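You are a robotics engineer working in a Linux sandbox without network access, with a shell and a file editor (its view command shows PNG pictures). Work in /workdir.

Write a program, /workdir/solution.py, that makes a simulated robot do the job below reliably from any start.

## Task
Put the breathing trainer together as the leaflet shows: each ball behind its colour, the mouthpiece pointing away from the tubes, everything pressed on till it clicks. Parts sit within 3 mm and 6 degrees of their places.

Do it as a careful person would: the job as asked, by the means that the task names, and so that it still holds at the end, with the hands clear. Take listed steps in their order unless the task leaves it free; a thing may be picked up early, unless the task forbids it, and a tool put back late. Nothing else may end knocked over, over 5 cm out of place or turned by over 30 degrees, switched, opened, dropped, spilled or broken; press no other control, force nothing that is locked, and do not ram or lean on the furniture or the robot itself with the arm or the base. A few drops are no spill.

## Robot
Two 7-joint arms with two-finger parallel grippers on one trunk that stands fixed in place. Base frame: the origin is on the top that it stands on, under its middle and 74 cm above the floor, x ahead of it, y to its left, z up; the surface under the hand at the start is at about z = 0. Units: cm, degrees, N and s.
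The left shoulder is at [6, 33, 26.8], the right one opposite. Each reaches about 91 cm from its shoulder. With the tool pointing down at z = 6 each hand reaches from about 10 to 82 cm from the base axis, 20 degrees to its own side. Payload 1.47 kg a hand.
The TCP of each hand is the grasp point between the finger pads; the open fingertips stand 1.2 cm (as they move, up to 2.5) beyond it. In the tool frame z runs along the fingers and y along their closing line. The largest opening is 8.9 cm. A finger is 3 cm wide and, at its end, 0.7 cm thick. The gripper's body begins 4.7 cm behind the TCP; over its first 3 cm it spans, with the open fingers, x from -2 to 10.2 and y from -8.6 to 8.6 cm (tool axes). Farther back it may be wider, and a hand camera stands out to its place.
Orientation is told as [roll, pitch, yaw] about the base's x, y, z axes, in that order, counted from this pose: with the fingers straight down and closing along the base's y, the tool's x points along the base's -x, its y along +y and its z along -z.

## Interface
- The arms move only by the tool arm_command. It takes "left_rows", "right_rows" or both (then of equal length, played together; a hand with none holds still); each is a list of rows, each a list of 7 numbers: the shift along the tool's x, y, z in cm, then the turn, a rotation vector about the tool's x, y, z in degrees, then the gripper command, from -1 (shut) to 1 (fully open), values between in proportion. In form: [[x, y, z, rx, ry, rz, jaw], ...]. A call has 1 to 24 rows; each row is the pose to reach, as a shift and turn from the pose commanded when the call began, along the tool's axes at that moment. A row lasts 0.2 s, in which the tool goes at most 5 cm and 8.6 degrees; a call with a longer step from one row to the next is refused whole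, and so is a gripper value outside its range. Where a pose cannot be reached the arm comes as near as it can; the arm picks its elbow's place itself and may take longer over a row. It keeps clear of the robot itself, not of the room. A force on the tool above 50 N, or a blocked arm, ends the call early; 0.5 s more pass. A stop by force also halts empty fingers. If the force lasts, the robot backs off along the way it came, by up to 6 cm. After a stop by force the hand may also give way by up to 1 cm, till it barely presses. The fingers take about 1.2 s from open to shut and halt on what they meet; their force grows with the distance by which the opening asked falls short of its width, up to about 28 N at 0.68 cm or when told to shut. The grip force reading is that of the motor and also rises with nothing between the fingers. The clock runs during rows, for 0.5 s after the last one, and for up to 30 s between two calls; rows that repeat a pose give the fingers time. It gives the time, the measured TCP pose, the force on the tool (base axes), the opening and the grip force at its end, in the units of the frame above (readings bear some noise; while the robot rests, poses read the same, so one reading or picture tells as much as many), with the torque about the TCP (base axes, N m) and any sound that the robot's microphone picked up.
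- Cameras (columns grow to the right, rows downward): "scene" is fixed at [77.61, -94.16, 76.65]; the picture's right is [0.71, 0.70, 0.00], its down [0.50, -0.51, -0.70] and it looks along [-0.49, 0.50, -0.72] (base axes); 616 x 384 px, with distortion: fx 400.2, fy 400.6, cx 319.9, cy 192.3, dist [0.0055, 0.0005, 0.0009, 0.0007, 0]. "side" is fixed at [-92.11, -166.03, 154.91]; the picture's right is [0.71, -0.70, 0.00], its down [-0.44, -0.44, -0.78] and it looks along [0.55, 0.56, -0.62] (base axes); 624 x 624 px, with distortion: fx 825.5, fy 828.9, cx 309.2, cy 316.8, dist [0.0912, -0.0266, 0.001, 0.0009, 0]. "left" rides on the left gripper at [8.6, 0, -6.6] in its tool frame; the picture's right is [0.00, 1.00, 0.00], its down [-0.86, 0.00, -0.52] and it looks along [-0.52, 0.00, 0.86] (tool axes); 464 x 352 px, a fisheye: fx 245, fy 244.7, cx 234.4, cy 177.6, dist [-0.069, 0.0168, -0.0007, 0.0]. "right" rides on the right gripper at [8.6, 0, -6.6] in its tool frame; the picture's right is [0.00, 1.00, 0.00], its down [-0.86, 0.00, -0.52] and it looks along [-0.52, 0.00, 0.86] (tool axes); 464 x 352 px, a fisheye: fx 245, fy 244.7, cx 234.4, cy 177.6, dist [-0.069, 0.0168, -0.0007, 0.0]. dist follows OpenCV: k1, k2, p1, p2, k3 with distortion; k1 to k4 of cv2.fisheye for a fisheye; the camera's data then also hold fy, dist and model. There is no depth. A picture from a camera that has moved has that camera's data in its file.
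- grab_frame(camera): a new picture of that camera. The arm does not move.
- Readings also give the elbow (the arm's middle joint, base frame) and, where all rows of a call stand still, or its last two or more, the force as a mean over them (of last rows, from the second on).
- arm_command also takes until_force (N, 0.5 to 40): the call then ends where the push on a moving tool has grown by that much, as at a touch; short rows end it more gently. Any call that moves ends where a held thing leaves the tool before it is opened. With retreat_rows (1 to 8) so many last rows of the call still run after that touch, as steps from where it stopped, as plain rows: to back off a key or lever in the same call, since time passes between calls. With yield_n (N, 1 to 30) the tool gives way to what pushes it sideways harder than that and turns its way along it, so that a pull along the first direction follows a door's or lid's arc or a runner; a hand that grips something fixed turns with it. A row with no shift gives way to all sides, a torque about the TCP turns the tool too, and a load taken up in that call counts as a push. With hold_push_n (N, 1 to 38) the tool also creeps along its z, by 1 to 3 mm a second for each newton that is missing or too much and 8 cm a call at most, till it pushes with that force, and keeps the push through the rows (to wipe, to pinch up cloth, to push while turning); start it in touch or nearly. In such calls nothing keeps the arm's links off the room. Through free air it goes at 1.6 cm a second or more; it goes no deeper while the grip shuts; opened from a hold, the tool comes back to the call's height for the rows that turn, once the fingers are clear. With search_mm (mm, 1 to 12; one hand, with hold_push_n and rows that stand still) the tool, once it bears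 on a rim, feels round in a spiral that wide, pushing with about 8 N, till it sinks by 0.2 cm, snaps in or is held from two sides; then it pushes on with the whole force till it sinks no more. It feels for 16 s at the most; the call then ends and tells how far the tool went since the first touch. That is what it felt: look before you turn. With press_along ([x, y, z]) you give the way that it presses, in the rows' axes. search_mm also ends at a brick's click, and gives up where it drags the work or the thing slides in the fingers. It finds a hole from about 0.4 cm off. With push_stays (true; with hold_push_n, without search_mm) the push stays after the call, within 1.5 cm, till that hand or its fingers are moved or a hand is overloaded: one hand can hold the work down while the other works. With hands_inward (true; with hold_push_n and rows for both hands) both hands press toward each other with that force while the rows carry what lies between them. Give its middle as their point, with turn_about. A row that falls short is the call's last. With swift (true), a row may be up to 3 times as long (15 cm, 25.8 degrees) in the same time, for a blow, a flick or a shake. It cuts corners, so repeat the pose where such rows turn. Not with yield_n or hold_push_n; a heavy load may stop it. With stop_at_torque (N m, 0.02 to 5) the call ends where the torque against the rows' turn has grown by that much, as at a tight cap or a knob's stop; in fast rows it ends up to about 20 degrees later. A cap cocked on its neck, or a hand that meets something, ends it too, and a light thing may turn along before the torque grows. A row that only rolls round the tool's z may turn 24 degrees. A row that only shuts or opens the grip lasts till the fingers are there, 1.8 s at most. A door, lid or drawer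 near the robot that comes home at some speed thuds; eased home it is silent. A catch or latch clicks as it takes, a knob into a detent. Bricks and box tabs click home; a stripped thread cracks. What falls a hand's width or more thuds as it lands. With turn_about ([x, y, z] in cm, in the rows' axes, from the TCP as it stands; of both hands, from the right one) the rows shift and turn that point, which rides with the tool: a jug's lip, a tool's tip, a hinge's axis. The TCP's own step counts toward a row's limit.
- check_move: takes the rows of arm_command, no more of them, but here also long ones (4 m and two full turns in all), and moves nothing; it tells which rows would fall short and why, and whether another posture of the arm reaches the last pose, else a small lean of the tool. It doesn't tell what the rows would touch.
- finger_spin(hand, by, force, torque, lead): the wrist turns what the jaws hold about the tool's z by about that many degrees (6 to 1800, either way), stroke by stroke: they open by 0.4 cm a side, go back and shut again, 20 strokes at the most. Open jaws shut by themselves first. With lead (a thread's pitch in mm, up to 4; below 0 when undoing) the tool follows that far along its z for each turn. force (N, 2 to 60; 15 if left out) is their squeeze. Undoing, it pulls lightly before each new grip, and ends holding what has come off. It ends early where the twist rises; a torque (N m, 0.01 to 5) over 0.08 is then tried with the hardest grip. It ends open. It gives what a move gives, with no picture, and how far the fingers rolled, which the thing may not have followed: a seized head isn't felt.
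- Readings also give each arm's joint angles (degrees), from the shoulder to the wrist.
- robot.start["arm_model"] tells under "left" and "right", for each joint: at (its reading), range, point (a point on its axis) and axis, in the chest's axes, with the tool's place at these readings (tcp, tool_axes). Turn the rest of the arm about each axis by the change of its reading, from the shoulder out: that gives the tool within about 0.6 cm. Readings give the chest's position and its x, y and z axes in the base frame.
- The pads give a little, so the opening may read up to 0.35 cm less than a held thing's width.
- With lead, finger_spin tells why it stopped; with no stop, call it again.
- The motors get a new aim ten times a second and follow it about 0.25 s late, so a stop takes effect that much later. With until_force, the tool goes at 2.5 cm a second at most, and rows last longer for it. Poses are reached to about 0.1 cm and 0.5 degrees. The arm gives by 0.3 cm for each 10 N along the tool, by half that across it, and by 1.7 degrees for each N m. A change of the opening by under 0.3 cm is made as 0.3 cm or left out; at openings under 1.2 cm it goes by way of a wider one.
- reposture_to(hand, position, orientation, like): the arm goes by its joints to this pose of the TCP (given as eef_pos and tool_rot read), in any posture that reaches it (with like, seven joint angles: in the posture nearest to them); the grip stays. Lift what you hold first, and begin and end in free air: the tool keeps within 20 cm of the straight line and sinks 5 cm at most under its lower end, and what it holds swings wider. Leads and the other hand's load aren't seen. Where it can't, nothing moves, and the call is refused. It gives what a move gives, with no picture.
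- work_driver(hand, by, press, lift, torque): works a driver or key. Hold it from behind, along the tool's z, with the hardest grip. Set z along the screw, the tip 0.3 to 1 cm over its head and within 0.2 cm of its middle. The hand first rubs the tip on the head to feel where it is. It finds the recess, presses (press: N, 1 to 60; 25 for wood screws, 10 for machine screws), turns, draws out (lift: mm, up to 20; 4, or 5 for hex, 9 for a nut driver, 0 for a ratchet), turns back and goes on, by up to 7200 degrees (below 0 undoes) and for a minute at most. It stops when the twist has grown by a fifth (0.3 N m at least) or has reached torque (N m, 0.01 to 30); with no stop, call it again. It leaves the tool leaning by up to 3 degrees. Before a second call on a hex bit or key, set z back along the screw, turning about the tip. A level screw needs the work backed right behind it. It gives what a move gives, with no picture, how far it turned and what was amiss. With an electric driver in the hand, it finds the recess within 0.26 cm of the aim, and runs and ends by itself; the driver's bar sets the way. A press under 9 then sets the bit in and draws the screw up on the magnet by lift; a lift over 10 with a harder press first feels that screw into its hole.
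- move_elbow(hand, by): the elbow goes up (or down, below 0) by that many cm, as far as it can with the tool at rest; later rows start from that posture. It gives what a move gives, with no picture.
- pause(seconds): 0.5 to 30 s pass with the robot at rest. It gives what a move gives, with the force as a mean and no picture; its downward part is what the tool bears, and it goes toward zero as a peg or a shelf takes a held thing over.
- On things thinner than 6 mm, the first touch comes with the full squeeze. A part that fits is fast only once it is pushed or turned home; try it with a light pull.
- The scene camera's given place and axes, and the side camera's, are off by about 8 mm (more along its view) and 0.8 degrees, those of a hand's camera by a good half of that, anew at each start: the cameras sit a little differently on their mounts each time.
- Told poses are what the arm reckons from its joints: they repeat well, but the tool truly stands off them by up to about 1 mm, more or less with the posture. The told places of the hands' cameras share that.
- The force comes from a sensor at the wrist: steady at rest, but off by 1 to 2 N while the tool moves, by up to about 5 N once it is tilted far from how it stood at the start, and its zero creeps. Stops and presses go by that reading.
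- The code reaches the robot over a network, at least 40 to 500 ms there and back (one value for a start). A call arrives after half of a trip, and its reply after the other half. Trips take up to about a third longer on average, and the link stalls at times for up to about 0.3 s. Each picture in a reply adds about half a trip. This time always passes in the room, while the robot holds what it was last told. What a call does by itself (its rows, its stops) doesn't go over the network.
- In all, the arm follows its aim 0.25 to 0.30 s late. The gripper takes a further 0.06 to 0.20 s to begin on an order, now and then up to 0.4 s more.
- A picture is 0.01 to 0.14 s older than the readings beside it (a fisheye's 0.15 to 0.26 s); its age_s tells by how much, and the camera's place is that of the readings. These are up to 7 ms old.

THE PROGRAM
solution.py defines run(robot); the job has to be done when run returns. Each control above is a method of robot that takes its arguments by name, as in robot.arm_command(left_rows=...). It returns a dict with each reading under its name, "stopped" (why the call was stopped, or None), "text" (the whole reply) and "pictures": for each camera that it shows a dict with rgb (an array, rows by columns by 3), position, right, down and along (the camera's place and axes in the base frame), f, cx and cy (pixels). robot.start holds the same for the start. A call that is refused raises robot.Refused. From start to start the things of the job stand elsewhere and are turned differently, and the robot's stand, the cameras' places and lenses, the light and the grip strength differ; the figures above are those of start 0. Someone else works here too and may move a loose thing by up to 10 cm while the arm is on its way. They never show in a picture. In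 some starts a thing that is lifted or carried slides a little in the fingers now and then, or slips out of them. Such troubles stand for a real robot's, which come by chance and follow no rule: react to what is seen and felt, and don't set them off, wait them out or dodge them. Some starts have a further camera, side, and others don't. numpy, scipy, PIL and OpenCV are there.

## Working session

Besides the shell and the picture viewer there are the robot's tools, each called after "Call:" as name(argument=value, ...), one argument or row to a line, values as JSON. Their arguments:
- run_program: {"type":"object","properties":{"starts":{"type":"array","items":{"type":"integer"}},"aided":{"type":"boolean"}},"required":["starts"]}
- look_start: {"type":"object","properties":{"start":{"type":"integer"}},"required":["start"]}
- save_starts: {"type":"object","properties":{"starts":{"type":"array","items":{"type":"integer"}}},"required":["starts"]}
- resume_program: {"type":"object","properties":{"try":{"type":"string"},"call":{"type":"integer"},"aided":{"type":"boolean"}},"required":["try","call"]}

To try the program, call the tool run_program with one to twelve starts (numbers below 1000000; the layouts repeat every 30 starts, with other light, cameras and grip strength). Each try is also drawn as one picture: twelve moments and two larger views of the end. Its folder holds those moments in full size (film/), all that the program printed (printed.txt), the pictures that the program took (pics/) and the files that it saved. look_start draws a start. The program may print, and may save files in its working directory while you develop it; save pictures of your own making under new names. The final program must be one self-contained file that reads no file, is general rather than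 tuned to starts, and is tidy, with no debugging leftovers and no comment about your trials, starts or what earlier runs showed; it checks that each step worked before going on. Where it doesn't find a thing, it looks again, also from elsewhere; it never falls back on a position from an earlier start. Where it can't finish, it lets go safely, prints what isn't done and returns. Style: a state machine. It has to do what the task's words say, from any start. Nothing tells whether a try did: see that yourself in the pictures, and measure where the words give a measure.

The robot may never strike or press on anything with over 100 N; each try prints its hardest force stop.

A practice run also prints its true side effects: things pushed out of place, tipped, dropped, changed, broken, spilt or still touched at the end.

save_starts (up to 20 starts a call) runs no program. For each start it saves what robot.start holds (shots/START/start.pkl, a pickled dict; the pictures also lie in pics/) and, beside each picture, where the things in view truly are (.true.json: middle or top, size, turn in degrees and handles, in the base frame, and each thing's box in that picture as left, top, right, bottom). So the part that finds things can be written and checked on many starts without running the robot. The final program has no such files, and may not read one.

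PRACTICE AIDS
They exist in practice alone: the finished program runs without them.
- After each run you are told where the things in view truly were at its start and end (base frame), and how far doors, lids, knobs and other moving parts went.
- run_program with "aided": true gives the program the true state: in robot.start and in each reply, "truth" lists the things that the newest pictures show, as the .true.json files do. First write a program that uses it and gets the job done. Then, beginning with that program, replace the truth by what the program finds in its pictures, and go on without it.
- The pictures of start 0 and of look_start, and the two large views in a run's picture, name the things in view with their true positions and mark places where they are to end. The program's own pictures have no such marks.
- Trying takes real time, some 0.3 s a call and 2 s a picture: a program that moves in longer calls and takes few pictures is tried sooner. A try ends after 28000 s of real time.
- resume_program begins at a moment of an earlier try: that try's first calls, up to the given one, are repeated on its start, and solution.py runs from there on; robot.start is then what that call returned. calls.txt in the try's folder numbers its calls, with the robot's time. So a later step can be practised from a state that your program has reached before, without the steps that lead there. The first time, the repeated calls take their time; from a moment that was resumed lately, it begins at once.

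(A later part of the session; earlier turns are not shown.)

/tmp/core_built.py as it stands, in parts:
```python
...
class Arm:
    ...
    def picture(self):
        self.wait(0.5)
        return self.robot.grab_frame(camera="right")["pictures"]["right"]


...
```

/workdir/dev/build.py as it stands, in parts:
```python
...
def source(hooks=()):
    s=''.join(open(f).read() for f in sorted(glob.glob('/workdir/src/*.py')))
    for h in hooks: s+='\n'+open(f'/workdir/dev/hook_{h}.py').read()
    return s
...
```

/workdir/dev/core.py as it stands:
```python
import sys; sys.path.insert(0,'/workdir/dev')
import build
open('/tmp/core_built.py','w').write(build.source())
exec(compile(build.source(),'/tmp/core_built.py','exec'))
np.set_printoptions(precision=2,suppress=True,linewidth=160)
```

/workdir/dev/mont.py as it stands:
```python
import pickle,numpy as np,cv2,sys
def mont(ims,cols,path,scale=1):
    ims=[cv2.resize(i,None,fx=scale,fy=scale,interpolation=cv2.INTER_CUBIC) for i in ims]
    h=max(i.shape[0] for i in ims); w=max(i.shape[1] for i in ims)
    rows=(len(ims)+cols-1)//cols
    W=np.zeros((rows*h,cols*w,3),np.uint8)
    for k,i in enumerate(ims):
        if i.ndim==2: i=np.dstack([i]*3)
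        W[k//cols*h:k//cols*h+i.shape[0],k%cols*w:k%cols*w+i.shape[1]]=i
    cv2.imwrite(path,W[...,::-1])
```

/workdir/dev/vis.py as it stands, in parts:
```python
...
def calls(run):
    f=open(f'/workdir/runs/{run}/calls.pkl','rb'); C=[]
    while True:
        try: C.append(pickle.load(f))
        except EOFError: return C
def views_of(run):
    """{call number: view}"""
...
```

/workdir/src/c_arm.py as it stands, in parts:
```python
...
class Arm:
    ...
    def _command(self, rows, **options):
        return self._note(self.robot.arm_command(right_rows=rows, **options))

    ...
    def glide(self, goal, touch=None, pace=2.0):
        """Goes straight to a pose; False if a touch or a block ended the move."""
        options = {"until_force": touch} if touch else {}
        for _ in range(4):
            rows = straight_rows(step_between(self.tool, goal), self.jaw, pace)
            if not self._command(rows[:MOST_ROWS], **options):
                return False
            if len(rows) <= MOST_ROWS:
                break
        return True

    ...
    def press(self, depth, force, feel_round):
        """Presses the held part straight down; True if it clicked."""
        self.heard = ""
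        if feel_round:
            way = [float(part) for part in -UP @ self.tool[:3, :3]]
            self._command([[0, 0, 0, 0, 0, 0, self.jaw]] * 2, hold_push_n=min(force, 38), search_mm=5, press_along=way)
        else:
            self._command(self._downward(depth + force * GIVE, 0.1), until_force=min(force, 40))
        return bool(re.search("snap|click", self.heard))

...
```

View /workdir/pics/t.png

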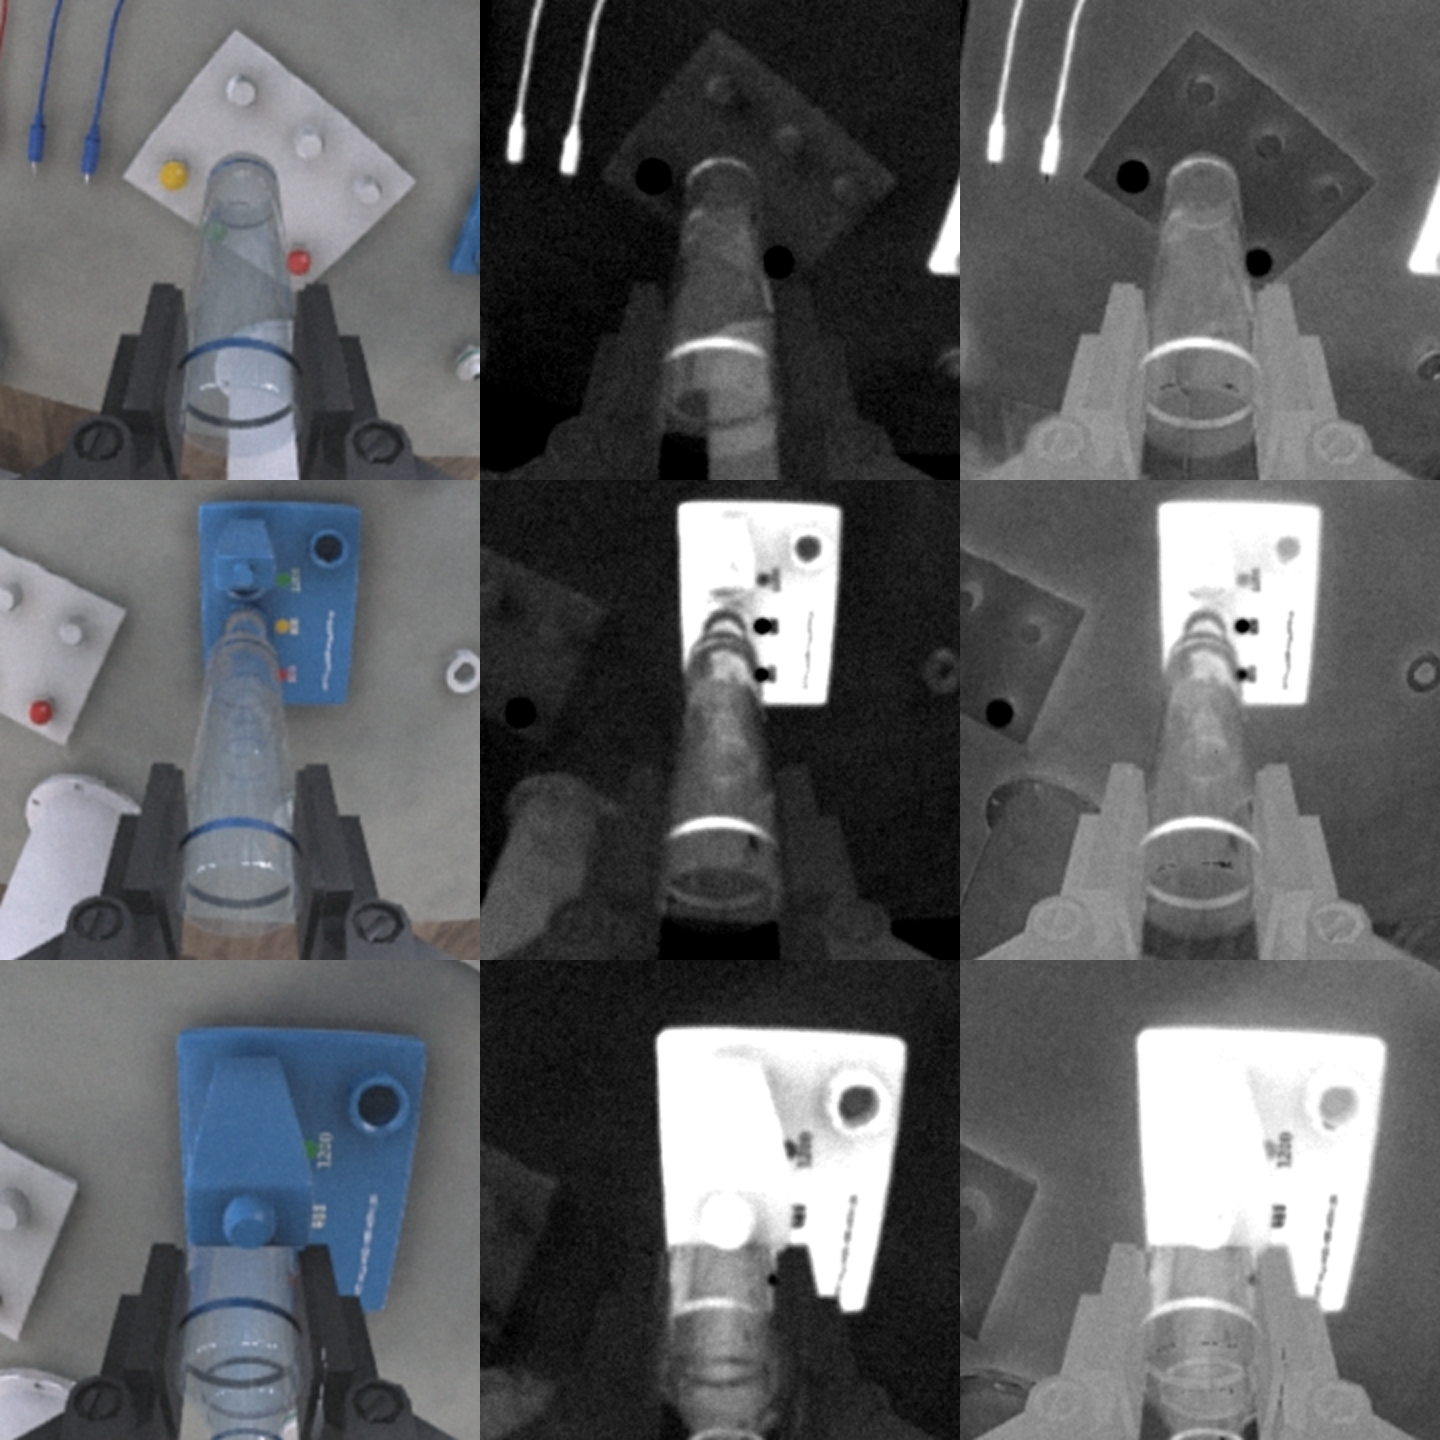

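```bash
cd /workdir && grep -E "press|hold|!!" runs/012_start31/log.txt | sed 's/stopped in row [0-9]* (right hand): //; s/the force on the tool changed by as much as was asked/FORCE/' | cut -c1-170 | head -40; python3 - <<'E'
import sys; sys.path.insert(0,'/workdir/dev')
from vis import *
C=calls('012_start31'); k=0
for n,c in enumerate(C[1:],1):
    if c[0]=='arm_command' and ('hold_push_n' in c[1] or c[1].get('until_force',0)>10):
        k+=1
        if k in (2,3,4): print(n,c[2]['text'][:420].replace('\n',' | '))
E
```

```text
   hold 1 0.65 0.65/131 moved [-0.26 -0.00 0.08 -0.77 -0.47 -0.00] gap 2.8 err [-0.36 -0.14 0.15] tilt 1.0/1
   hold 1 0.51 0.51/135 moved [0.02 -0.01 -0.02 0.56 -0.29 0.00] gap 2.8 err [-0.33 -0.18 0.12] tilt 0.4/1
   hold 1 0.53 0.53/132 moved [0.02 0.01 -0.01 -1.12 0.24 0.00] gap 2.8 err [-0.26 -0.11 0.16] tilt 0.8/1
   press False [0.85 22.00 0.00] short [-0.03 -0.06 0.60] F [0.2, 0.2, 0.7] FORCE; the commanded pose now lies on the row's line, as far along as the tool got 
   !! Trouble the tube did not click home | call 63 tool [14.62 -45.13 13.02] gap 2.8 FORCE; the commanded pose now lies on the row's line, as far along as the tool got [
   hold 1 0.50 0.50/134 moved [0.05 -0.01 -0.03 0.61 -1.40 -0.00] gap 2.8 err [-0.25 -0.13 0.13] tilt 1.2/1
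   hold 1 0.55 0.55/147 moved [0.00 -0.00 -0.01 0.49 -0.13 0.00] gap 2.8 err [-0.26 -0.20 0.12] tilt 0.4/1
   hold 1 0.54 0.54/132 moved [-0.04 0.02 0.05 -1.07 -0.04 0.00] gap 2.8 err [-0.29 -0.08 0.12] tilt 1.2/1
   press False [0.85 26.00 1.00] short [0.56 -0.09 0.46] F [-3.1, 0.7, 7.7] None 
   !! Trouble the tube did not click home | call 74 tool [15.21 -45.15 12.90] gap 2.76 None [-3.1, 0.7, 7.7]
   hold 1 0.56 0.56/128 moved [-0.15 -0.02 -0.12 1.06 2.26 -0.00] gap 2.76 err [-0.32 -0.15 0.06] tilt 2.6/3
   hold 1 0.50 0.50/129 moved [-0.03 -0.00 0.04 -0.02 0.11 -0.00] gap 2.76 err [-0.30 -0.10 0.13] tilt 0.3/1
   hold 1 0.49 0.49/130 moved [-0.03 0.02 0.02 -1.14 -0.16 0.00] gap 2.76 err [-0.35 0.00 0.15] tilt 0.9/1
   press False [0.85 30.00 1.00] short [-0.06 -0.61 0.49] F [2.9, 1.3, 8.9] None 
   !! Trouble the tube did not click home | call 85 tool [14.87 -45.70 12.82] gap 2.72 None [2.9, 1.3, 8.9]
   hold 37 0.63 0.13/129 moved [-1.11 0.00 0.83 0.52 -6.11 -0.05] gap 2.72 err [-1.84 -0.07 1.14] tilt 6.1/1
   hold 1 0.54 0.54/130 moved [-0.12 0.01 0.11 0.05 -0.29 0.00] gap 2.72 err [-2.01 -0.12 1.24] tilt 0.5/6
   hold 37 0.46 0.13/136 moved [1.17 0.02 -1.02 -0.53 6.35 -0.06] gap 2.72 err [-0.35 0.03 0.20] tilt 6.7/7
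   press False [0.85 34.00 1.00] short [-0.34 -0.40 0.53] F [2.4, -1.1, 8.3] None 
   !! Trouble the tube did not click home | call 96 tool [14.70 -45.53 12.77] gap 2.72 None [2.4, -1.1, 8.3]
   hold 1 0.53 0.53/123 moved [-0.02 0.02 -0.01 -0.48 -1.36 0.00] gap 2.72 err [-0.44 0.03 0.24] tilt 1.5/1
   hold 1 0.50 0.50/124 moved [-0.05 0.01 0.05 -0.04 -0.12 -0.00] gap 2.72 err [-0.44 0.06 0.27] tilt 0.2/2
   hold 1 0.57 0.57/122 moved [0.08 -0.01 -0.08 0.71 0.29 0.00] gap 2.72 err [-0.28 0.03 0.22] tilt 0.6/2
   press True [0.85 38.00 1.00] short [-0.31 0.24 -0.19] F [0.1, 3.2, 2.9] it sank and bears again, or is held from two sides; the commanded pose is now the measured one 
   hold 1 0.65 0.65/125 moved [-0.29 0.00 0.12 -0.58 -0.42 0.00] gap 2.72 err [-0.20 -0.04 0.11] tilt 0.9/0
   hold 1 0.57 0.57/125 moved [0.14 -0.00 -0.10 1.10 -1.25 -0.00] gap 2.72 err [-0.30 -0.21 0.06] tilt 1.5/1
   hold 37 0.35 0.10/157 moved [0.00 0.00 0.00 0.00 0.00 0.00] gap 2.72 err [-0.27 -0.18 0.11] tilt 0.4/1
   press False [0.85 22.00 0.00] short [0.21 -0.29 0.59] F [-0.1, 0.3, 0.6] FORCE; the commanded pose now lies on the row's line, as far along as the tool got 
   !! Trouble the tube did not click home | call 133 tool [17.31 -48.26 12.97] gap 2.72 FORCE; the commanded pose now lies on the row's line, as far along as the tool got
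   hold 1 0.53 0.53/125 moved [0.11 0.00 -0.04 0.16 -2.41 0.00] gap 2.72 err [-0.23 -0.21 0.05] tilt 2.1/2
   hold 1 0.57 0.57/124 moved [-0.00 0.01 -0.00 0.33 -0.25 0.00] gap 2.72 err [-0.23 -0.19 0.07] tilt 0.3/1
   hold 37 0.43 0.09/151 moved [-0.50 -0.01 0.15 -0.25 -18.34 0.03] gap 2.72 err [-2.35 -0.14 0.14] tilt 18.1/1
   press False [0.85 26.00 1.00] short [-0.16 -0.35 -0.55] F [1.0, 0.5, 5.1] None 
   !! Trouble the tube did not click home | call 144 tool [17.06 -48.53 12.09] gap 2.72 None [1.0, 0.5, 5.1]
   hold 37 0.39 0.16/134 moved [0.00 0.00 0.00 0.00 0.00 0.00] gap 2.72 err [-2.23 -0.17 0.20] tilt 0.4/18
   hold 37 0.61 0.20/133 moved [0.50 0.01 -0.21 0.25 17.80 0.03] gap 2.72 err [-0.42 -0.01 0.08] tilt 17.8/18
   hold 1 0.53 0.53/124 moved [-0.02 0.01 0.02 -0.16 0.09 0.00] gap 2.72 err [-0.37 -0.04 0.09] tilt 0.4/1
   hold 1 0.72 0.72/125 moved [-0.01 -0.01 0.02 0.60 -2.21 0.00] gap 2.72 err [-0.34 -0.20 0.13] tilt 2.3/2
   hold 1 0.52 0.52/127 moved [0.04 0.01 -0.04 -0.26 -0.05 -0.00] gap 2.72 err [-0.32 -0.16 0.10] tilt 0.4/1
   hold 37 0.34 0.05/140 moved [0.00 0.00 0.00 0.00 0.00 0.00] gap 2.72 err [-0.27 -0.14 0.13] tilt 0.5/1
74 t: 143.2 | left_eef_pos: [26.02, 59.97, 41.94] | left_tool_rot: [0.1, 0.0, -120.0] | left_ft_force: [-0.2, 0.6, 0.0] | left_mean force: [-0.15, 0.57, 0.07] | left_torque: [-0.11, -0.04, 0.01] | left_finger_gap: 8.88 | left_finger_force: 0.0 | left_joint angles: [-77.5, -26.0, 16.7, 108.9, 7.4, 96.1, -1.6] | left_elbow: [5.69, 24.51, 55.29] | right_eef_pos: [15.21, -45.15, 12.9] | right_tool_rot: [-0.8, -9.4, 123.5] | right_ft_force: [-3.1, 
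85 t: 175.3 | left_eef_pos: [26.02, 59.97, 41.94] | left_tool_rot: [0.1, 0.0, -120.0] | left_ft_force: [-0.3, 0.6, 0.0] | left_mean force: [-0.18, 0.67, 0.04] | left_torque: [-0.09, -0.05, 0.0] | left_finger_gap: 8.88 | left_finger_force: 0.1 | left_joint angles: [-77.5, -26.0, 16.7, 108.9, 7.4, 96.1, -1.6] | left_elbow: [5.69, 24.51, 55.29] | right_eef_pos: [14.87, -45.7, 12.82] | right_tool_rot: [-1.6, -11.0, 122.6] | right_ft_force: [2.9, 1
96 t: 209.2 | left_eef_pos: [26.02, 59.97, 41.94] | left_tool_rot: [0.1, 0.0, -120.0] | left_ft_force: [-0.2, 0.6, -0.1] | left_mean force: [-0.23, 0.64, -0.12] | left_torque: [-0.1, -0.03, 0.01] | left_finger_gap: 8.88 | left_finger_force: 0.2 | left_joint angles: [-77.4, -26.0, 16.7, 108.9, 7.4, 96.1, -1.6] | left_elbow: [5.69, 24.51, 55.29] | right_eef_pos: [14.7, -45.53, 12.77] | right_tool_rot: [-1.2, -10.5, 123.2] | right_ft_force: [2.4,
```

```bash
cd /workdir && sed -n '/^.*plan (.cover/,$p' runs/012_start46/log.txt | grep -E "press|hold|!!|track|misfit|plan" | sed 's/stopped in row [0-9]* (right hand): //; s/the force on the tool changed by as much as was asked/FORCE/' | cut -c1-150 | awk 'NR<=14 || (NR>28 && NR<62)'
```

```text
   plan ('cover', True, 'lean 0>0 cost 1.0', '[46.00 -68.98 0.02]', '[29.29 -45.46 12.50]')
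   track cover True 1.00/137 err [-0.07 0.01 0.22] dyaw -0.5 tilt 0.0/0
   track cover True 1.00/144 1.00/281 err [-0.09 0.03 0.14] dyaw -0.5 tilt 0.0/0
   hold 1 0.98 0.98/131 moved [0.11 0.09 0.03 0.59 0.02 0.19] gap 4.0 err [-0.13 0.03 -0.13] dyaw -0.7 tilt 0.5/0
   hold 1 0.85 0.85/130 moved [-0.01 0.01 0.01 -0.10 -0.09 -0.05] gap 4.0 err [0.15 0.10 -0.04] dyaw -0.2 tilt 0.1/0
   track base True 0.99/68 err [-0.20 0.09 -0.05] dyaw -0.1
   hold 1 0.82 0.82/130 moved [-0.02 0.00 0.01 -0.03 -0.07 0.03] gap 4.0 err [0.11 0.12 -0.07] dyaw -0.2 tilt 0.1/0
   track base True 1.00/70 0.99/138 err [-0.21 0.09 -0.05] dyaw -0.1
   press False [1.65 25.00 0.00] short [0.07 -0.01 0.24] F [-1.4, 0.5, 2.1] FORCE; the commanded pose now lies on the row's line, as far along as the 
   !! Trouble the cover did not click home | call 285 tool [29.42 -45.55 15.50] gap 4.0 FORCE; the commanded pose now lies on the row's line, as far a
   hold 1 0.82 0.82/130 moved [0.02 0.00 -0.01 -0.21 0.11 -0.02] gap 4.0 err [0.10 0.12 -0.06] dyaw -0.7 tilt 0.4/1
   hold 1 0.84 0.84/130 moved [-0.01 0.00 0.01 -0.13 0.03 -0.00] gap 4.0 err [0.09 0.11 -0.05] dyaw -0.2 tilt 0.2/0
   track base True 1.00/68 err [-0.20 0.10 -0.05] dyaw 0.1
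   hold 1 0.79 0.79/131 moved [0.00 -0.00 -0.00 -0.05 -0.07 0.03] gap 4.0 err [0.13 0.10 -0.04] dyaw -0.7 tilt 0.2/0
   hold 37 0.47 0.09/142 moved [0.00 0.00 0.00 0.00 0.00 0.00] gap 3.74 err [-0.28 -0.21 0.07] tilt 22.8/23
   hold 37 0.46 0.12/138 moved [0.00 0.00 0.00 0.00 0.00 0.00] gap 3.74 err [-0.28 -0.22 0.07] tilt 22.8/23
   hold 37 0.41 0.07/156 moved [0.00 0.00 0.00 0.00 0.00 0.00] gap 3.74 err [-0.22 0.04 0.07] tilt 0.1/0
   track base True 0.81/208 err [-0.17 0.13 -0.05] dyaw -0.1
   hold 37 0.44 0.17/146 moved [0.00 0.00 0.00 0.00 0.00 0.00] gap 3.74 err [-0.24 0.08 0.07] tilt 0.2/0
   track base False 0.40/190 err [-0.17 0.13 -0.05] dyaw -0.1
   !! Trouble the base is not where it was | call 368 tool [34.51 -50.41 7.06] gap 3.74 None None
   hold 37 0.46 0.10/151 moved [0.00 0.00 0.00 0.00 0.00 0.00] gap 3.74 err [-0.32 0.01 0.06] tilt 23.0/23
   hold 37 0.48 0.07/151 moved [0.00 0.00 0.00 0.00 0.00 0.00] gap 3.74 err [-0.21 -0.20 -0.01] tilt 23.0/23
   hold 37 0.47 0.06/154 moved [0.00 0.00 0.00 0.00 0.00 0.00] gap 3.74 err [-0.21 -0.20 -0.01] tilt 23.0/23
   hold 37 0.40 0.04/137 moved [0.00 0.00 0.00 0.00 0.00 0.00] gap 3.74 err [-0.21 0.06 0.05] tilt 0.2/0
   track base True 0.79/208 err [-0.18 0.11 -0.05] dyaw -0.1
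   hold 37 0.45 0.17/144 moved [0.00 0.00 0.00 0.00 0.00 0.00] gap 3.74 err [-0.29 0.07 0.00] tilt 0.2/0
   track base False 0.39/190 err [-0.18 0.11 -0.05] dyaw -0.1
   !! Trouble the base is not where it was | call 383 tool [34.49 -50.50 7.11] gap 3.74 None None
   hold 37 0.52 0.08/151 moved [0.00 0.00 0.00 0.00 0.00 0.00] gap 3.71 err [-0.24 0.02 0.03] tilt 22.8/23
   hold 37 0.43 0.09/141 moved [0.00 0.00 0.00 0.00 0.00 0.00] gap 3.71 err [-0.24 -0.19 -0.01] tilt 22.9/23
   hold 37 0.49 0.07/144 moved [0.00 0.00 0.00 0.00 0.00 0.00] gap 3.71 err [-0.24 -0.19 -0.01] tilt 22.9/23
   hold 37 0.47 0.14/139 moved [0.00 0.00 0.00 0.00 0.00 0.00] gap 3.71 err [-0.23 0.02 0.05] tilt 0.2/0
   track base True 0.70/208 err [-0.16 0.05 -0.05] dyaw 0.0
   hold 37 0.48 0.15/151 moved [0.00 0.00 0.00 0.00 0.00 0.00] gap 3.71 err [-0.27 0.06 0.01] tilt 0.2/0
   track base False 0.42/186 err [-0.16 0.05 -0.05] dyaw 0.0
   !! Trouble the base is not where it was | call 398 tool [34.58 -50.44 7.12] gap 3.71 None None
   hold 37 0.39 0.09/144 moved [0.00 0.00 0.00 0.00 0.00 0.00] gap 3.71 err [-0.25 -0.02 -0.19] tilt 23.0/23
   hold 37 0.43 0.08/151 moved [0.00 0.00 0.00 0.00 0.00 0.00] gap 3.71 err [-0.25 -0.17 -0.20] tilt 23.0/23
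   hold 37 0.43 0.06/156 moved [0.00 0.00 0.00 0.00 0.00 0.00] gap 3.71 err [-0.26 -0.16 -0.20] tilt 23.0/23
   hold 37 0.42 0.11/144 moved [0.00 0.00 0.00 0.00 0.00 0.00] gap 3.71 err [-0.25 0.03 -0.24] tilt 0.3/0
   track base True 0.80/208 err [-0.19 0.11 -0.05] dyaw -0.1
   hold 37 0.53 0.15/143 moved [0.00 0.00 0.00 0.00 0.00 0.00] gap 3.71 err [-0.23 0.06 -0.27] tilt 0.3/0
   track base False 0.42/188 err [-0.19 0.11 -0.05] dyaw -0.1
   !! Trouble the base is not where it was | call 413 tool [34.49 -50.44 7.08] gap 3.71 None None
   hold 37 0.40 0.11/139 moved [0.00 0.00 0.00 0.00 0.00 0.00] gap 3.71 err [-0.31 0.06 -0.23] tilt 23.0/23
   hold 37 0.40 0.09/150 moved [0.00 0.00 0.00 0.00 0.00 0.00] gap 3.71 err [-0.32 -0.24 -0.26] tilt 22.9/23
```

```bash
cd /workdir && python3 - <<'E'
import re
out=[];cur=None
for l in open('runs/008_start16/out.txt'):
    if l.startswith('=='): print(' '.join(out)); out=[l.strip()+':']
    m=re.match(r'\s+([\d.]+) \[(.*?)\] \[(.*?)\] ([\d.]+)(.*)',l)
    if m:
        F=[float(x) for x in m[2].split(',')]
        if F[2]>.6 or 'heard' in m[5]: out.append('%s:%.0f%s'%(m[1],F[2],'*' if 'heard' in m[5] else ''))
print(' '.join(out))
E
python3 - <<'E'
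import sys; sys.path.insert(0,'/workdir/dev')
from vis import *
C=calls('012_start31')
for n in (74,85,144):
    r=C[n][2]; print({k:v for k,v in r.items() if not k.startswith(('left','right','chest')) and k not in('text','truth')}, r['text'][-330:].replace('\n',' | '))
V=views_of('012_start46'); ims=[]
ns=[n for n in V if 350<n<372 and abs(V[n].gap-3.74)<.2]; print(ns)
for n in (ns[0],ns[-2],ns[-1]):
    v=V[n]; ims.append(cv2.resize((v.picture['rgb']/v.lens.cast).clip(0,255).astype(np.uint8)[20:300,92:372],None,fx=1.8,fy=1.8,interpolation=cv2.INTER_CUBIC))
mont(ims,3,'/workdir/pics/t.png')
E
```

```text
== tube 0 0: 12.98:5 12.96:7 12.96:8 12.95:10 12.42:2 12.42:3 12.42:5 12.42:7 12.42:9 12.41:11 12.41:13 12.39:15 12.28:17* 12.28:19 12.27:21 12.27:24 12.22:25 12.15:25 12.1:25 11.91:24 11.9:26 11.72:23
== tube 1 0.1: 12.89:1 12.46:2 12.45:5 12.43:7 12.43:9 12.42:11 12.4:13 12.4:13 12.38:15 12.35:16* 12.34:21 12.34:23 12.25:24 12.25:23 12.02:21 12.0:25 11.89:24 11.89:24
== tube 2 0.2: 12.84:2 12.4:2 12.4:3 12.39:5 12.4:7 12.37:9 12.37:11 12.35:13 12.35:12 12.33:14 12.29:16* 12.29:19 12.28:21 12.25:24 12.17:24 12.06:24 12.06:23 11.96:24
== red:
== yellow:
== green:
== cover: 16.05:1 15.81:1 15.79:2 15.78:5 15.77:7 15.77:8 15.77:11 15.76:13 15.76:15 15.79:17 15.78:20 15.67:21* 15.67:22 15.67:25 15.67:27 15.66:29 15.66:31 15.62:32
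== filter: 5.82:1 5.02:2 5.01:6 5.02:9 5.02:9 5.01:12 5.0:14 5.0:16 4.91:17* 4.9:20 4.9:22 4.9:24 4.9:27 4.89:30 4.81:31 4.75:31 4.71:30
== mouthpiece: 8.25:1 8.2:2 8.16:3 8.06:4 8.01:5 8.01:5 7.89:6 7.85:7 7.8:9 7.78:10 7.73:12 7.45:6* 7.37:6 7.36:8 7.35:11 7.34:14 7.32:16 7.3:19 7.3:21 7.27:24 7.27:23 7.27:27 7.27:30 7.29:32 7.28:34
{'stopped': None, 't': 143.2, 'the right tool went since the first touch': [0.56, -0.12, -0.08]} _joint angles: [-52.9, -59.2, -1.9, 174.8, -0.4, 73.7, 3.0] | right_elbow: [-7.69, -15.2, 46.28] | right joints allow a turn about the tool's z of: [160.0, -170.0] | the right tool went since the first touch: [0.56, -0.12, -0.08] | chest position: [0.02, -0.0, 26.81] | chest axes: [[1.0, 0.0, 0.0], [0.0, 1.0, -0.0001], [0.0, 0.0001, 1.0]]
{'stopped': None, 't': 175.3, 'the right tool went since the first touch': [-0.09, -0.57, -0.07]} _joint angles: [-54.4, -55.6, -3.3, 173.5, -0.9, 72.9, 1.9] | right_elbow: [-6.61, -15.9, 47.7] | right joints allow a turn about the tool's z of: [170.0, -240.0] | the right tool went since the first touch: [-0.09, -0.57, -0.07] | chest position: [0.02, -0.0, 26.81] | chest axes: [[1.0, 0.0, 0.0], [0.0, 1.0, -0.0001], [0.0, 0.0001, 1.0]]
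{'stopped': None, 't': 321.2, 'the right tool went since the first touch': [-0.19, -0.31, -0.03]}  row 2 (row 2: joint 2, 4 at its end (1 is at the shoulder); short by 0.0 cm and 0.0 degrees) | right joints allow a turn about the tool's z of: [120.0, -160.0] | the right tool went since the first touch: [-0.19, -0.31, -0.03] | chest position: [0.02, -0.0, 26.81] | chest axes: [[1.0, 0.0, 0.0], [0.0, 1.0, -0.0001], [0.0, 0.0001, 1.0]]
[353, 357, 360, 362, 365, 368]
```

View /workdir/pics/t.png

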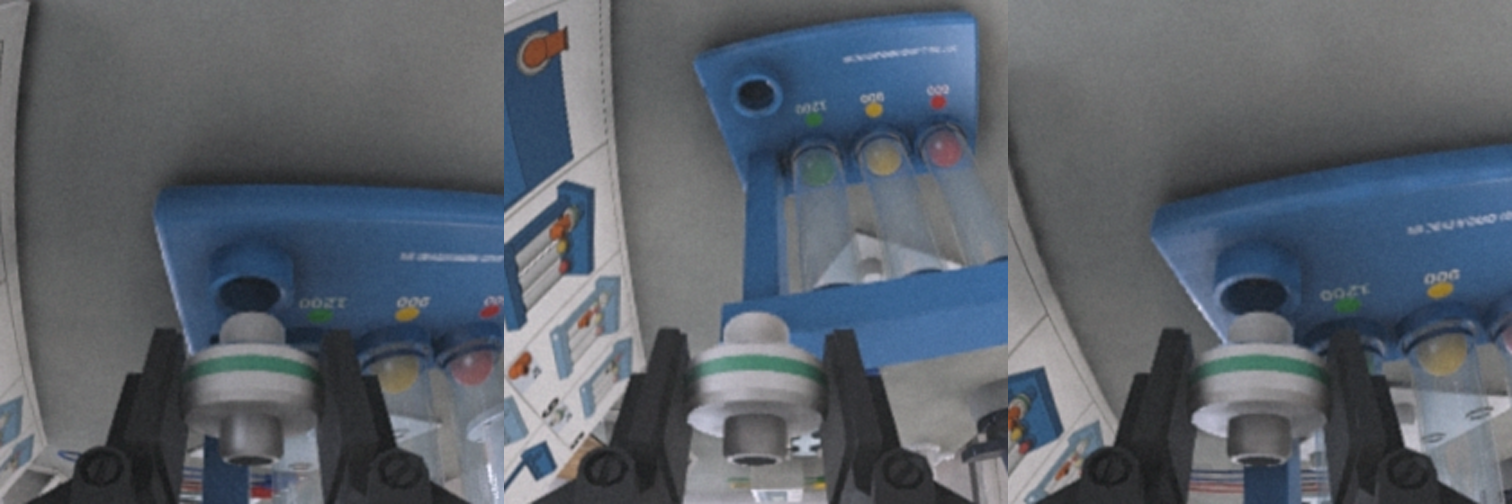

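```bash
cd /workdir; ls; ls src dev runs; wc -l src/*.py; cat src/a_geometry.py src/b_body.py
```

```text
dev
dump.py
dump.txt
log.txt
pics
runs
shots
solution.py
src
start0
dev:
ba0.py
build.py
core.py
explib.py
hook_collect.py
hook_log.py
ik0.py
k.py
kin0.py
mont.py
offsets.pkl
rect0.py
shapes.py
t.py
t_find.py
t_map.py
t_plan.py
trial_aided.py
truthscene.py
vis.py

runs:
002_start1
004_start3
005_start0
005_start3
006_start0
007_start16
008_start16
009_start26
010_start26
011_start114
011_start27
011_start35
011_start62
012_start31
012_start46

src:
a_geometry.py
b_body.py
c_arm.py
d_vision.py
e_parts.py
f_scene.py
g_plan.py
h_job.py
  141 src/a_geometry.py
  125 src/b_body.py
  145 src/c_arm.py
  325 src/d_vision.py
  101 src/e_parts.py
  174 src/f_scene.py
  278 src/g_plan.py
  331 src/h_job.py
 1620 total
"""Puts the breathing trainer together with the right arm and its hand camera.

Lengths are in cm, angles in degrees, forces in N. A pose is a 4 x 4 matrix.
"""
import re
from collections import namedtuple
from enum import Enum, auto
from functools import lru_cache
from itertools import cycle, islice, permutations, product

import cv2
import numpy as np
from numpy.linalg import inv, norm
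from scipy import ndimage
from scipy.spatial import ConvexHull
from scipy.spatial.transform import Rotation


class Trouble(Exception):
    """A step did not go as it should."""


# ---------------------------------------------------------------- geometry

UP = np.array([0.0, 0.0, 1.0])


def rot_z(angle):
    c, s = np.cos(np.radians(angle)), np.sin(np.radians(angle))
    turn = np.zeros(np.shape(angle) + (3, 3))
    turn[..., 0, 0], turn[..., 0, 1], turn[..., 1, 0], turn[..., 1, 1], turn[..., 2, 2] = c, -s, s, c, 1
    return turn


def rot_y(angle):
    c, s = np.cos(np.radians(angle)), np.sin(np.radians(angle))
    turn = np.zeros(np.shape(angle) + (3, 3))
    turn[..., 0, 0], turn[..., 0, 2], turn[..., 2, 0], turn[..., 2, 2], turn[..., 1, 1] = c, s, -s, c, 1
    return turn


def rot_vector(vector):
    return Rotation.from_rotvec(vector, degrees=True).as_matrix()


def pose(position=(0, 0, 0), turn=np.eye(3)):
    result = np.eye(4)
    result[:3, :3], result[:3, 3] = turn, position
    return result


def level(x=0.0, y=0.0, z=0.0, yaw=0.0):
    return pose((x, y, z), rot_z(yaw))


def shifted(frame, shift):
    return pose(frame[:3, 3] + shift, frame[:3, :3])


def apply(frame, points):
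    return np.asarray(points, float) @ frame[:3, :3].T + frame[:3, 3]


def unit(vectors):
    return vectors / (norm(vectors, axis=-1, keepdims=True) + 1e-12)


def bearing(vector):
    return np.degrees(np.arctan2(vector[1], vector[0]))


def wrap(angle):
    return (angle + 180) % 360 - 180


def between(first, second):
    """The angle between two directions."""
    return np.degrees(np.arccos(np.clip(unit(first) @ unit(second), -1, 1)))


def apart(first, second):
    """The distance between the origins of two poses."""
    return norm(first[:3, 3] - second[:3, 3])


def step_between(first, second):
    """Shift and rotation vector from one pose to another, in the axes of the first."""
    change = inv(first) @ second
    return np.r_[change[:3, 3], Rotation.from_matrix(change[:3, :3]).as_rotvec(degrees=True)]


def circle(radius, z=0.0, x=0.0, y=0.0, count=32):
    angles = np.linspace(0, 2 * np.pi, count, endpoint=False)
    return np.c_[x + radius * np.cos(angles), y + radius * np.sin(angles), np.full(count, z)]


# A solid is a rectangle, grown by a radius and drawn out along its z: a box or a cylinder.
Solid = namedtuple("Solid", "frame half radius")


def box(length, width, bottom, top, x=0.0, y=0.0):
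    return Solid(level(x, y, (bottom + top) / 2), (length / 2, width / 2, (top - bottom) / 2), 0.0)


def cylinder(radius, bottom, top, x=0.0, y=0.0):
    return Solid(level(x, y, (bottom + top) / 2), (0.0, 0.0, (top - bottom) / 2), radius)


def put(frame, solids):
    return [solid._replace(frame=frame @ solid.frame) for solid in solids]


def skin(solids, spacing=1.3):
    """Points spread over the sides of some solids."""
    points = []
    for frame, half, radius in solids:
        xs, ys, zs = (np.linspace(-h, h, int(2 * h / spacing) + 2) for h in half)
        rim = circle(radius, count=8)[:, :2] if radius else [
            (x, y) for x in xs for y in ys if abs(x) == half[0] or abs(y) == half[1]]
        points.append(apply(frame, [(x, y, z) for x, y in rim for z in zs]))
    return np.vstack(points)


class Obstacles:
    """Tells how far points are from the nearest of some solids."""

    def __init__(self, solids):
        frames = np.array([inv(solid.frame) for solid in solids], np.float32)
        self.turns = frames[:, :3, :3].transpose(1, 2, 0)
        self.shifts = frames[:, :3, 3].T
        self.halves = np.array([solid.half for solid in solids], np.float32).T
        self.radii = np.array([solid.radius for solid in solids], np.float32)

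    def distance(self, points):
        flat = points.reshape(-1, 3).astype(np.float32)
        x, y, z = (abs(flat @ self.turns[i] + self.shifts[i]) - self.halves[i] for i in range(3))
        side = np.sqrt(x.clip(0) ** 2 + y.clip(0) ** 2) + np.minimum(np.maximum(x, y), 0) - self.radii
        total = np.sqrt(side.clip(0) ** 2 + z.clip(0) ** 2) + np.minimum(np.maximum(side, z), 0)
        return total.min(axis=1).reshape(points.shape[:-1])


# ---------------------------------------------------------------- the robot's body

SHOULDER = np.array([6.0, -33.0, 26.8])
UPPER_ARM = np.array([5.25, 0.0, 29.3])
FOREARM = np.array([-7.75, 0.0, 34.25])
HAND = np.array([-7.6, 0.0, 24.68])
JOINT_LOW = np.array([-165, -110, -60, 5, -130, 8, -163])
JOINT_HIGH = np.array([165, 110, 60, 176, 130, 170, 163])
RAISED_JOINTS = np.array([-22.0, 0.0, 112.0, 0.0, 90.0])
CAMERA = pose((8.6, 0.0, -6.6), rot_y(-31.1) @ rot_z(90))
WIDEST_GAP = 8.9
PAD_HALF_WIDTH = 1.5

ROBOT_SOLIDS = [
    cylinder(4.9, 0, 32, 6, -33), cylinder(6.4, 0, 1.6, 6, -33), box(5, 6, 0, 6, -1, -33),
    cylinder(12, 14, 60, 6, 33), cylinder(6.4, 0, 14, 6, 33), box(24, 40, 30, 70, 22, 62),
    cylinder(5.2, 0, 7.5), box(22, 5.2, 7, 10.2, -3.6),
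    Solid(pose((-11, 0, 53.5), rot_y(-14.8)), (0.0, 0.0, 45.0), 2.4),
]

# Balls (x, y, z, radius) that fill the links, by the number of the joint that carries them.
SHOULDER_BALLS = {2: [(0, 7.5, 0, 4.7), (0, 7.5, 4, 4.7), (0, 7, 8, 4.7), (0, 0, 6, 4.3), (0, 3, 12, 4.5),
                      (0, 0, 16, 4.5), (0, 0, 21, 4.5)]}
ARM_BALLS = {4: [(0, 0, 0, 4.6), (0, -7, 0, 4.6), (-4, -6, 7, 4.2), (-7.75, 0, 14, 4.2)],
             5: [(0, 0, -15, 4.0), (0, -3, -10, 4.0), (0, -5.5, -5, 3.8), (0, -5.5, 0, 3.8)],
             6: [(0, 0, 0, 4.0), (-7.6, 0, -1, 4.2), (-7.6, 0, 4, 4.0)]}


def tool_turn(heading, lean=0.0):
    """Fingers down, the camera toward the heading, the wrist leaning toward the camera's side."""
    return rot_z(heading) @ rot_y(lean) @ np.diag([1.0, -1.0, -1.0])


def link_poses(joints):
    """The pose of each link of the right arm; the last one is the tool's."""
    turns = [np.eye(3)]
    for number, angle in enumerate(joints + np.r_[np.zeros(6), 180]):
        turns.append(turns[-1] @ (rot_y if number % 2 else rot_z)(angle))
    elbow = SHOULDER + turns[3] @ UPPER_ARM
    wrist = elbow + turns[4] @ FOREARM
    origins = [SHOULDER] * 3 + [elbow] * 2 + [wrist] * 2 + [wrist + turns[6] @ HAND]
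    return [pose(origin, turn) for origin, turn in zip(origins, turns)]


def posture(tool):
    """The least twisted joint angles that give this tool pose, or None."""
    q7 = np.arange(-162.0, 163.0, 2.0)
    hand = tool[:3, :3] @ rot_z(-q7 - 180)
    reach = tool[:3, 3] - hand @ HAND - SHOULDER
    upper, fore = norm(UPPER_ARM), norm(FOREARM)
    bend = ((reach ** 2).sum(axis=1) - upper ** 2 - fore ** 2) / (2 * upper * fore)
    q4 = np.degrees(np.arccos(bend.clip(-1, 1)) + np.arctan2(*UPPER_ARM[::2]) - np.arctan2(*FOREARM[::2]))
    in_forearm = rot_y(-q4) @ UPPER_ARM + FOREARM
    in_hand = np.einsum("nji,nj->ni", hand, reach)
    share = in_forearm[:, 2] / np.hypot(in_hand[:, 0], in_hand[:, 2])
    solvable = (abs(bend) < 1) & (abs(share) < 1)
    found = []
    for branch in (1, -1):
        q6 = wrap(np.degrees(np.arctan2(-in_hand[:, 0], in_hand[:, 2]) + branch * np.arccos(share.clip(-1, 1))))
        q5 = wrap(bearing(in_forearm.T) - bearing(np.einsum("nij,nj->in", rot_y(q6), in_hand)))
        turn = hand @ rot_y(-q6) @ rot_z(-q5) @ rot_y(-q4)
        sign = np.where(turn[:, 2, 0] < 0, 1, -1)
        q1 = bearing(sign * turn[:, :2, 2].T)
        q2 = sign * np.degrees(np.arccos(turn[:, 2, 2].clip(-1, 1)))
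        q3 = bearing([-sign * turn[:, 2, 0], sign * turn[:, 2, 1]])
        joints = np.c_[q1, q2, q3, q4, q5, q6, q7]
        found += list(joints[solvable & ((joints > JOINT_LOW) & (joints < JOINT_HIGH)).all(axis=1)])
    return found[np.argmin(strain(np.array(found)))] if found else None


def strain(joints):
    """How awkward a posture is; 0 is at ease."""
    size = abs(joints.T)
    return (size[2] + 0.3 * size[4] + 2 * (size[6] - 135).clip(0) + 3 * (size[3] - 168).clip(0)
            + 2 * (25 - size[5]).clip(0)) / 40


def tip_reach(gap):
    """How far the fingertips stand beyond the TCP at an opening."""
    return np.sqrt(5.5 ** 2 - (gap / 2 - 0.9) ** 2) - 3.0


@lru_cache(maxsize=None)
def hand_balls(gap):
    """Balls (x, y, z, radius, wanted clearance) that fill the hand, in the tool's frame."""
    half, tip = gap / 2, tip_reach(gap)
    elbow_y, elbow_z = 3.6 + 0.81 * half, -3.8 - 0.67 * half
    quarter = [(x, half + y, tip, 0, 0.12) for x in (0, PAD_HALF_WIDTH) for y in (0, 0.7)]
    quarter += [(x, half + r, tip - back, r, 0.15) for x, r, back in (
        (0.4, 0.4, 0.6), (1.1, 0.4, 0.6), (0.3, 0.55, 1.4), (0.95, 0.55, 1.4),
        (0, 0.65, 2.3), (0.85, 0.65, 2.3), (0, 0.7, 3.3), (0.8, 0.7, 3.3))]
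    quarter += [(0.5, y, z, 1.2, 0.3) for y, z in np.linspace((half + 1.3, tip - 4.7), (elbow_y, elbow_z), 3)]
    quarter += [(0.5, (elbow_y + 3.5) / 2, elbow_z - 1.8, 1.3, 0.3), (0, 1, -6.7, 2.1, 0.4), (0, 3, -6.7, 2.1, 0.4),
                (0, 2, -10, 3.1, 0.5), (0, 1.3, -14, 3.7, 0.8), (0, 0, -18, 4.0, 1.0)]
    balls = {(sx * x, sy * y, *rest) for x, y, *rest in quarter for sx in (1, -1) for sy in (1, -1)}
    balls |= {(-5.2, y, z, 0.6, 0.5) for y in (-1.2, 1.2) for z in (-8.2, -10.8)}
    balls |= {(8.9, 0, -8, 1.9, 0.6), (6.8, 0, -9.6, 1.4, 0.6), (4.8, 0, -11, 1.4, 0.6)}
    return np.array(sorted(balls), float)


def link_balls(links, table):
    return np.vstack([np.c_[apply(links[number], np.array(balls)[:, :3]), np.array(balls)[:, 3]]
                      for number, balls in table.items()])


def hand_room(tools, balls, obstacles):
    """The clearance to spare at each of some tool poses; below 0 there is too little."""
    tools = np.array(tools)
    points = np.einsum("nij,kj->nki", tools[:, :3, :3], balls[:, :3]) + tools[:, None, :3, 3]
    needed = balls[:, 3] + balls[:, 4]
    to_table = (points[..., 2] - needed).min(axis=1)
    room = (obstacles.distance(points) - needed).min(axis=1)
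    return np.where(to_table < 0, np.minimum(to_table, room), room)


def arm_room(joints, balls, obstacles):
    """The clearance to spare between the arm and the room, and between its own two ends."""
    links = link_poses(joints)
    arm, shoulder = link_balls(links, ARM_BALLS), link_balls(links, SHOULDER_BALLS)
    to_room = np.minimum(obstacles.distance(arm[:, :3]), arm[:, 2]) - arm[:, 3] - 1.2
    far_end = np.vstack([arm[-5:], np.c_[apply(links[7], balls[:, :3]), balls[:, 3]]])
    to_self = norm(far_end[:, None, :3] - shoulder[:, :3], axis=2) - far_end[:, 3:] - shoulder[:, 3] - 1.0
    return min(to_room.min(), to_self.min())
```

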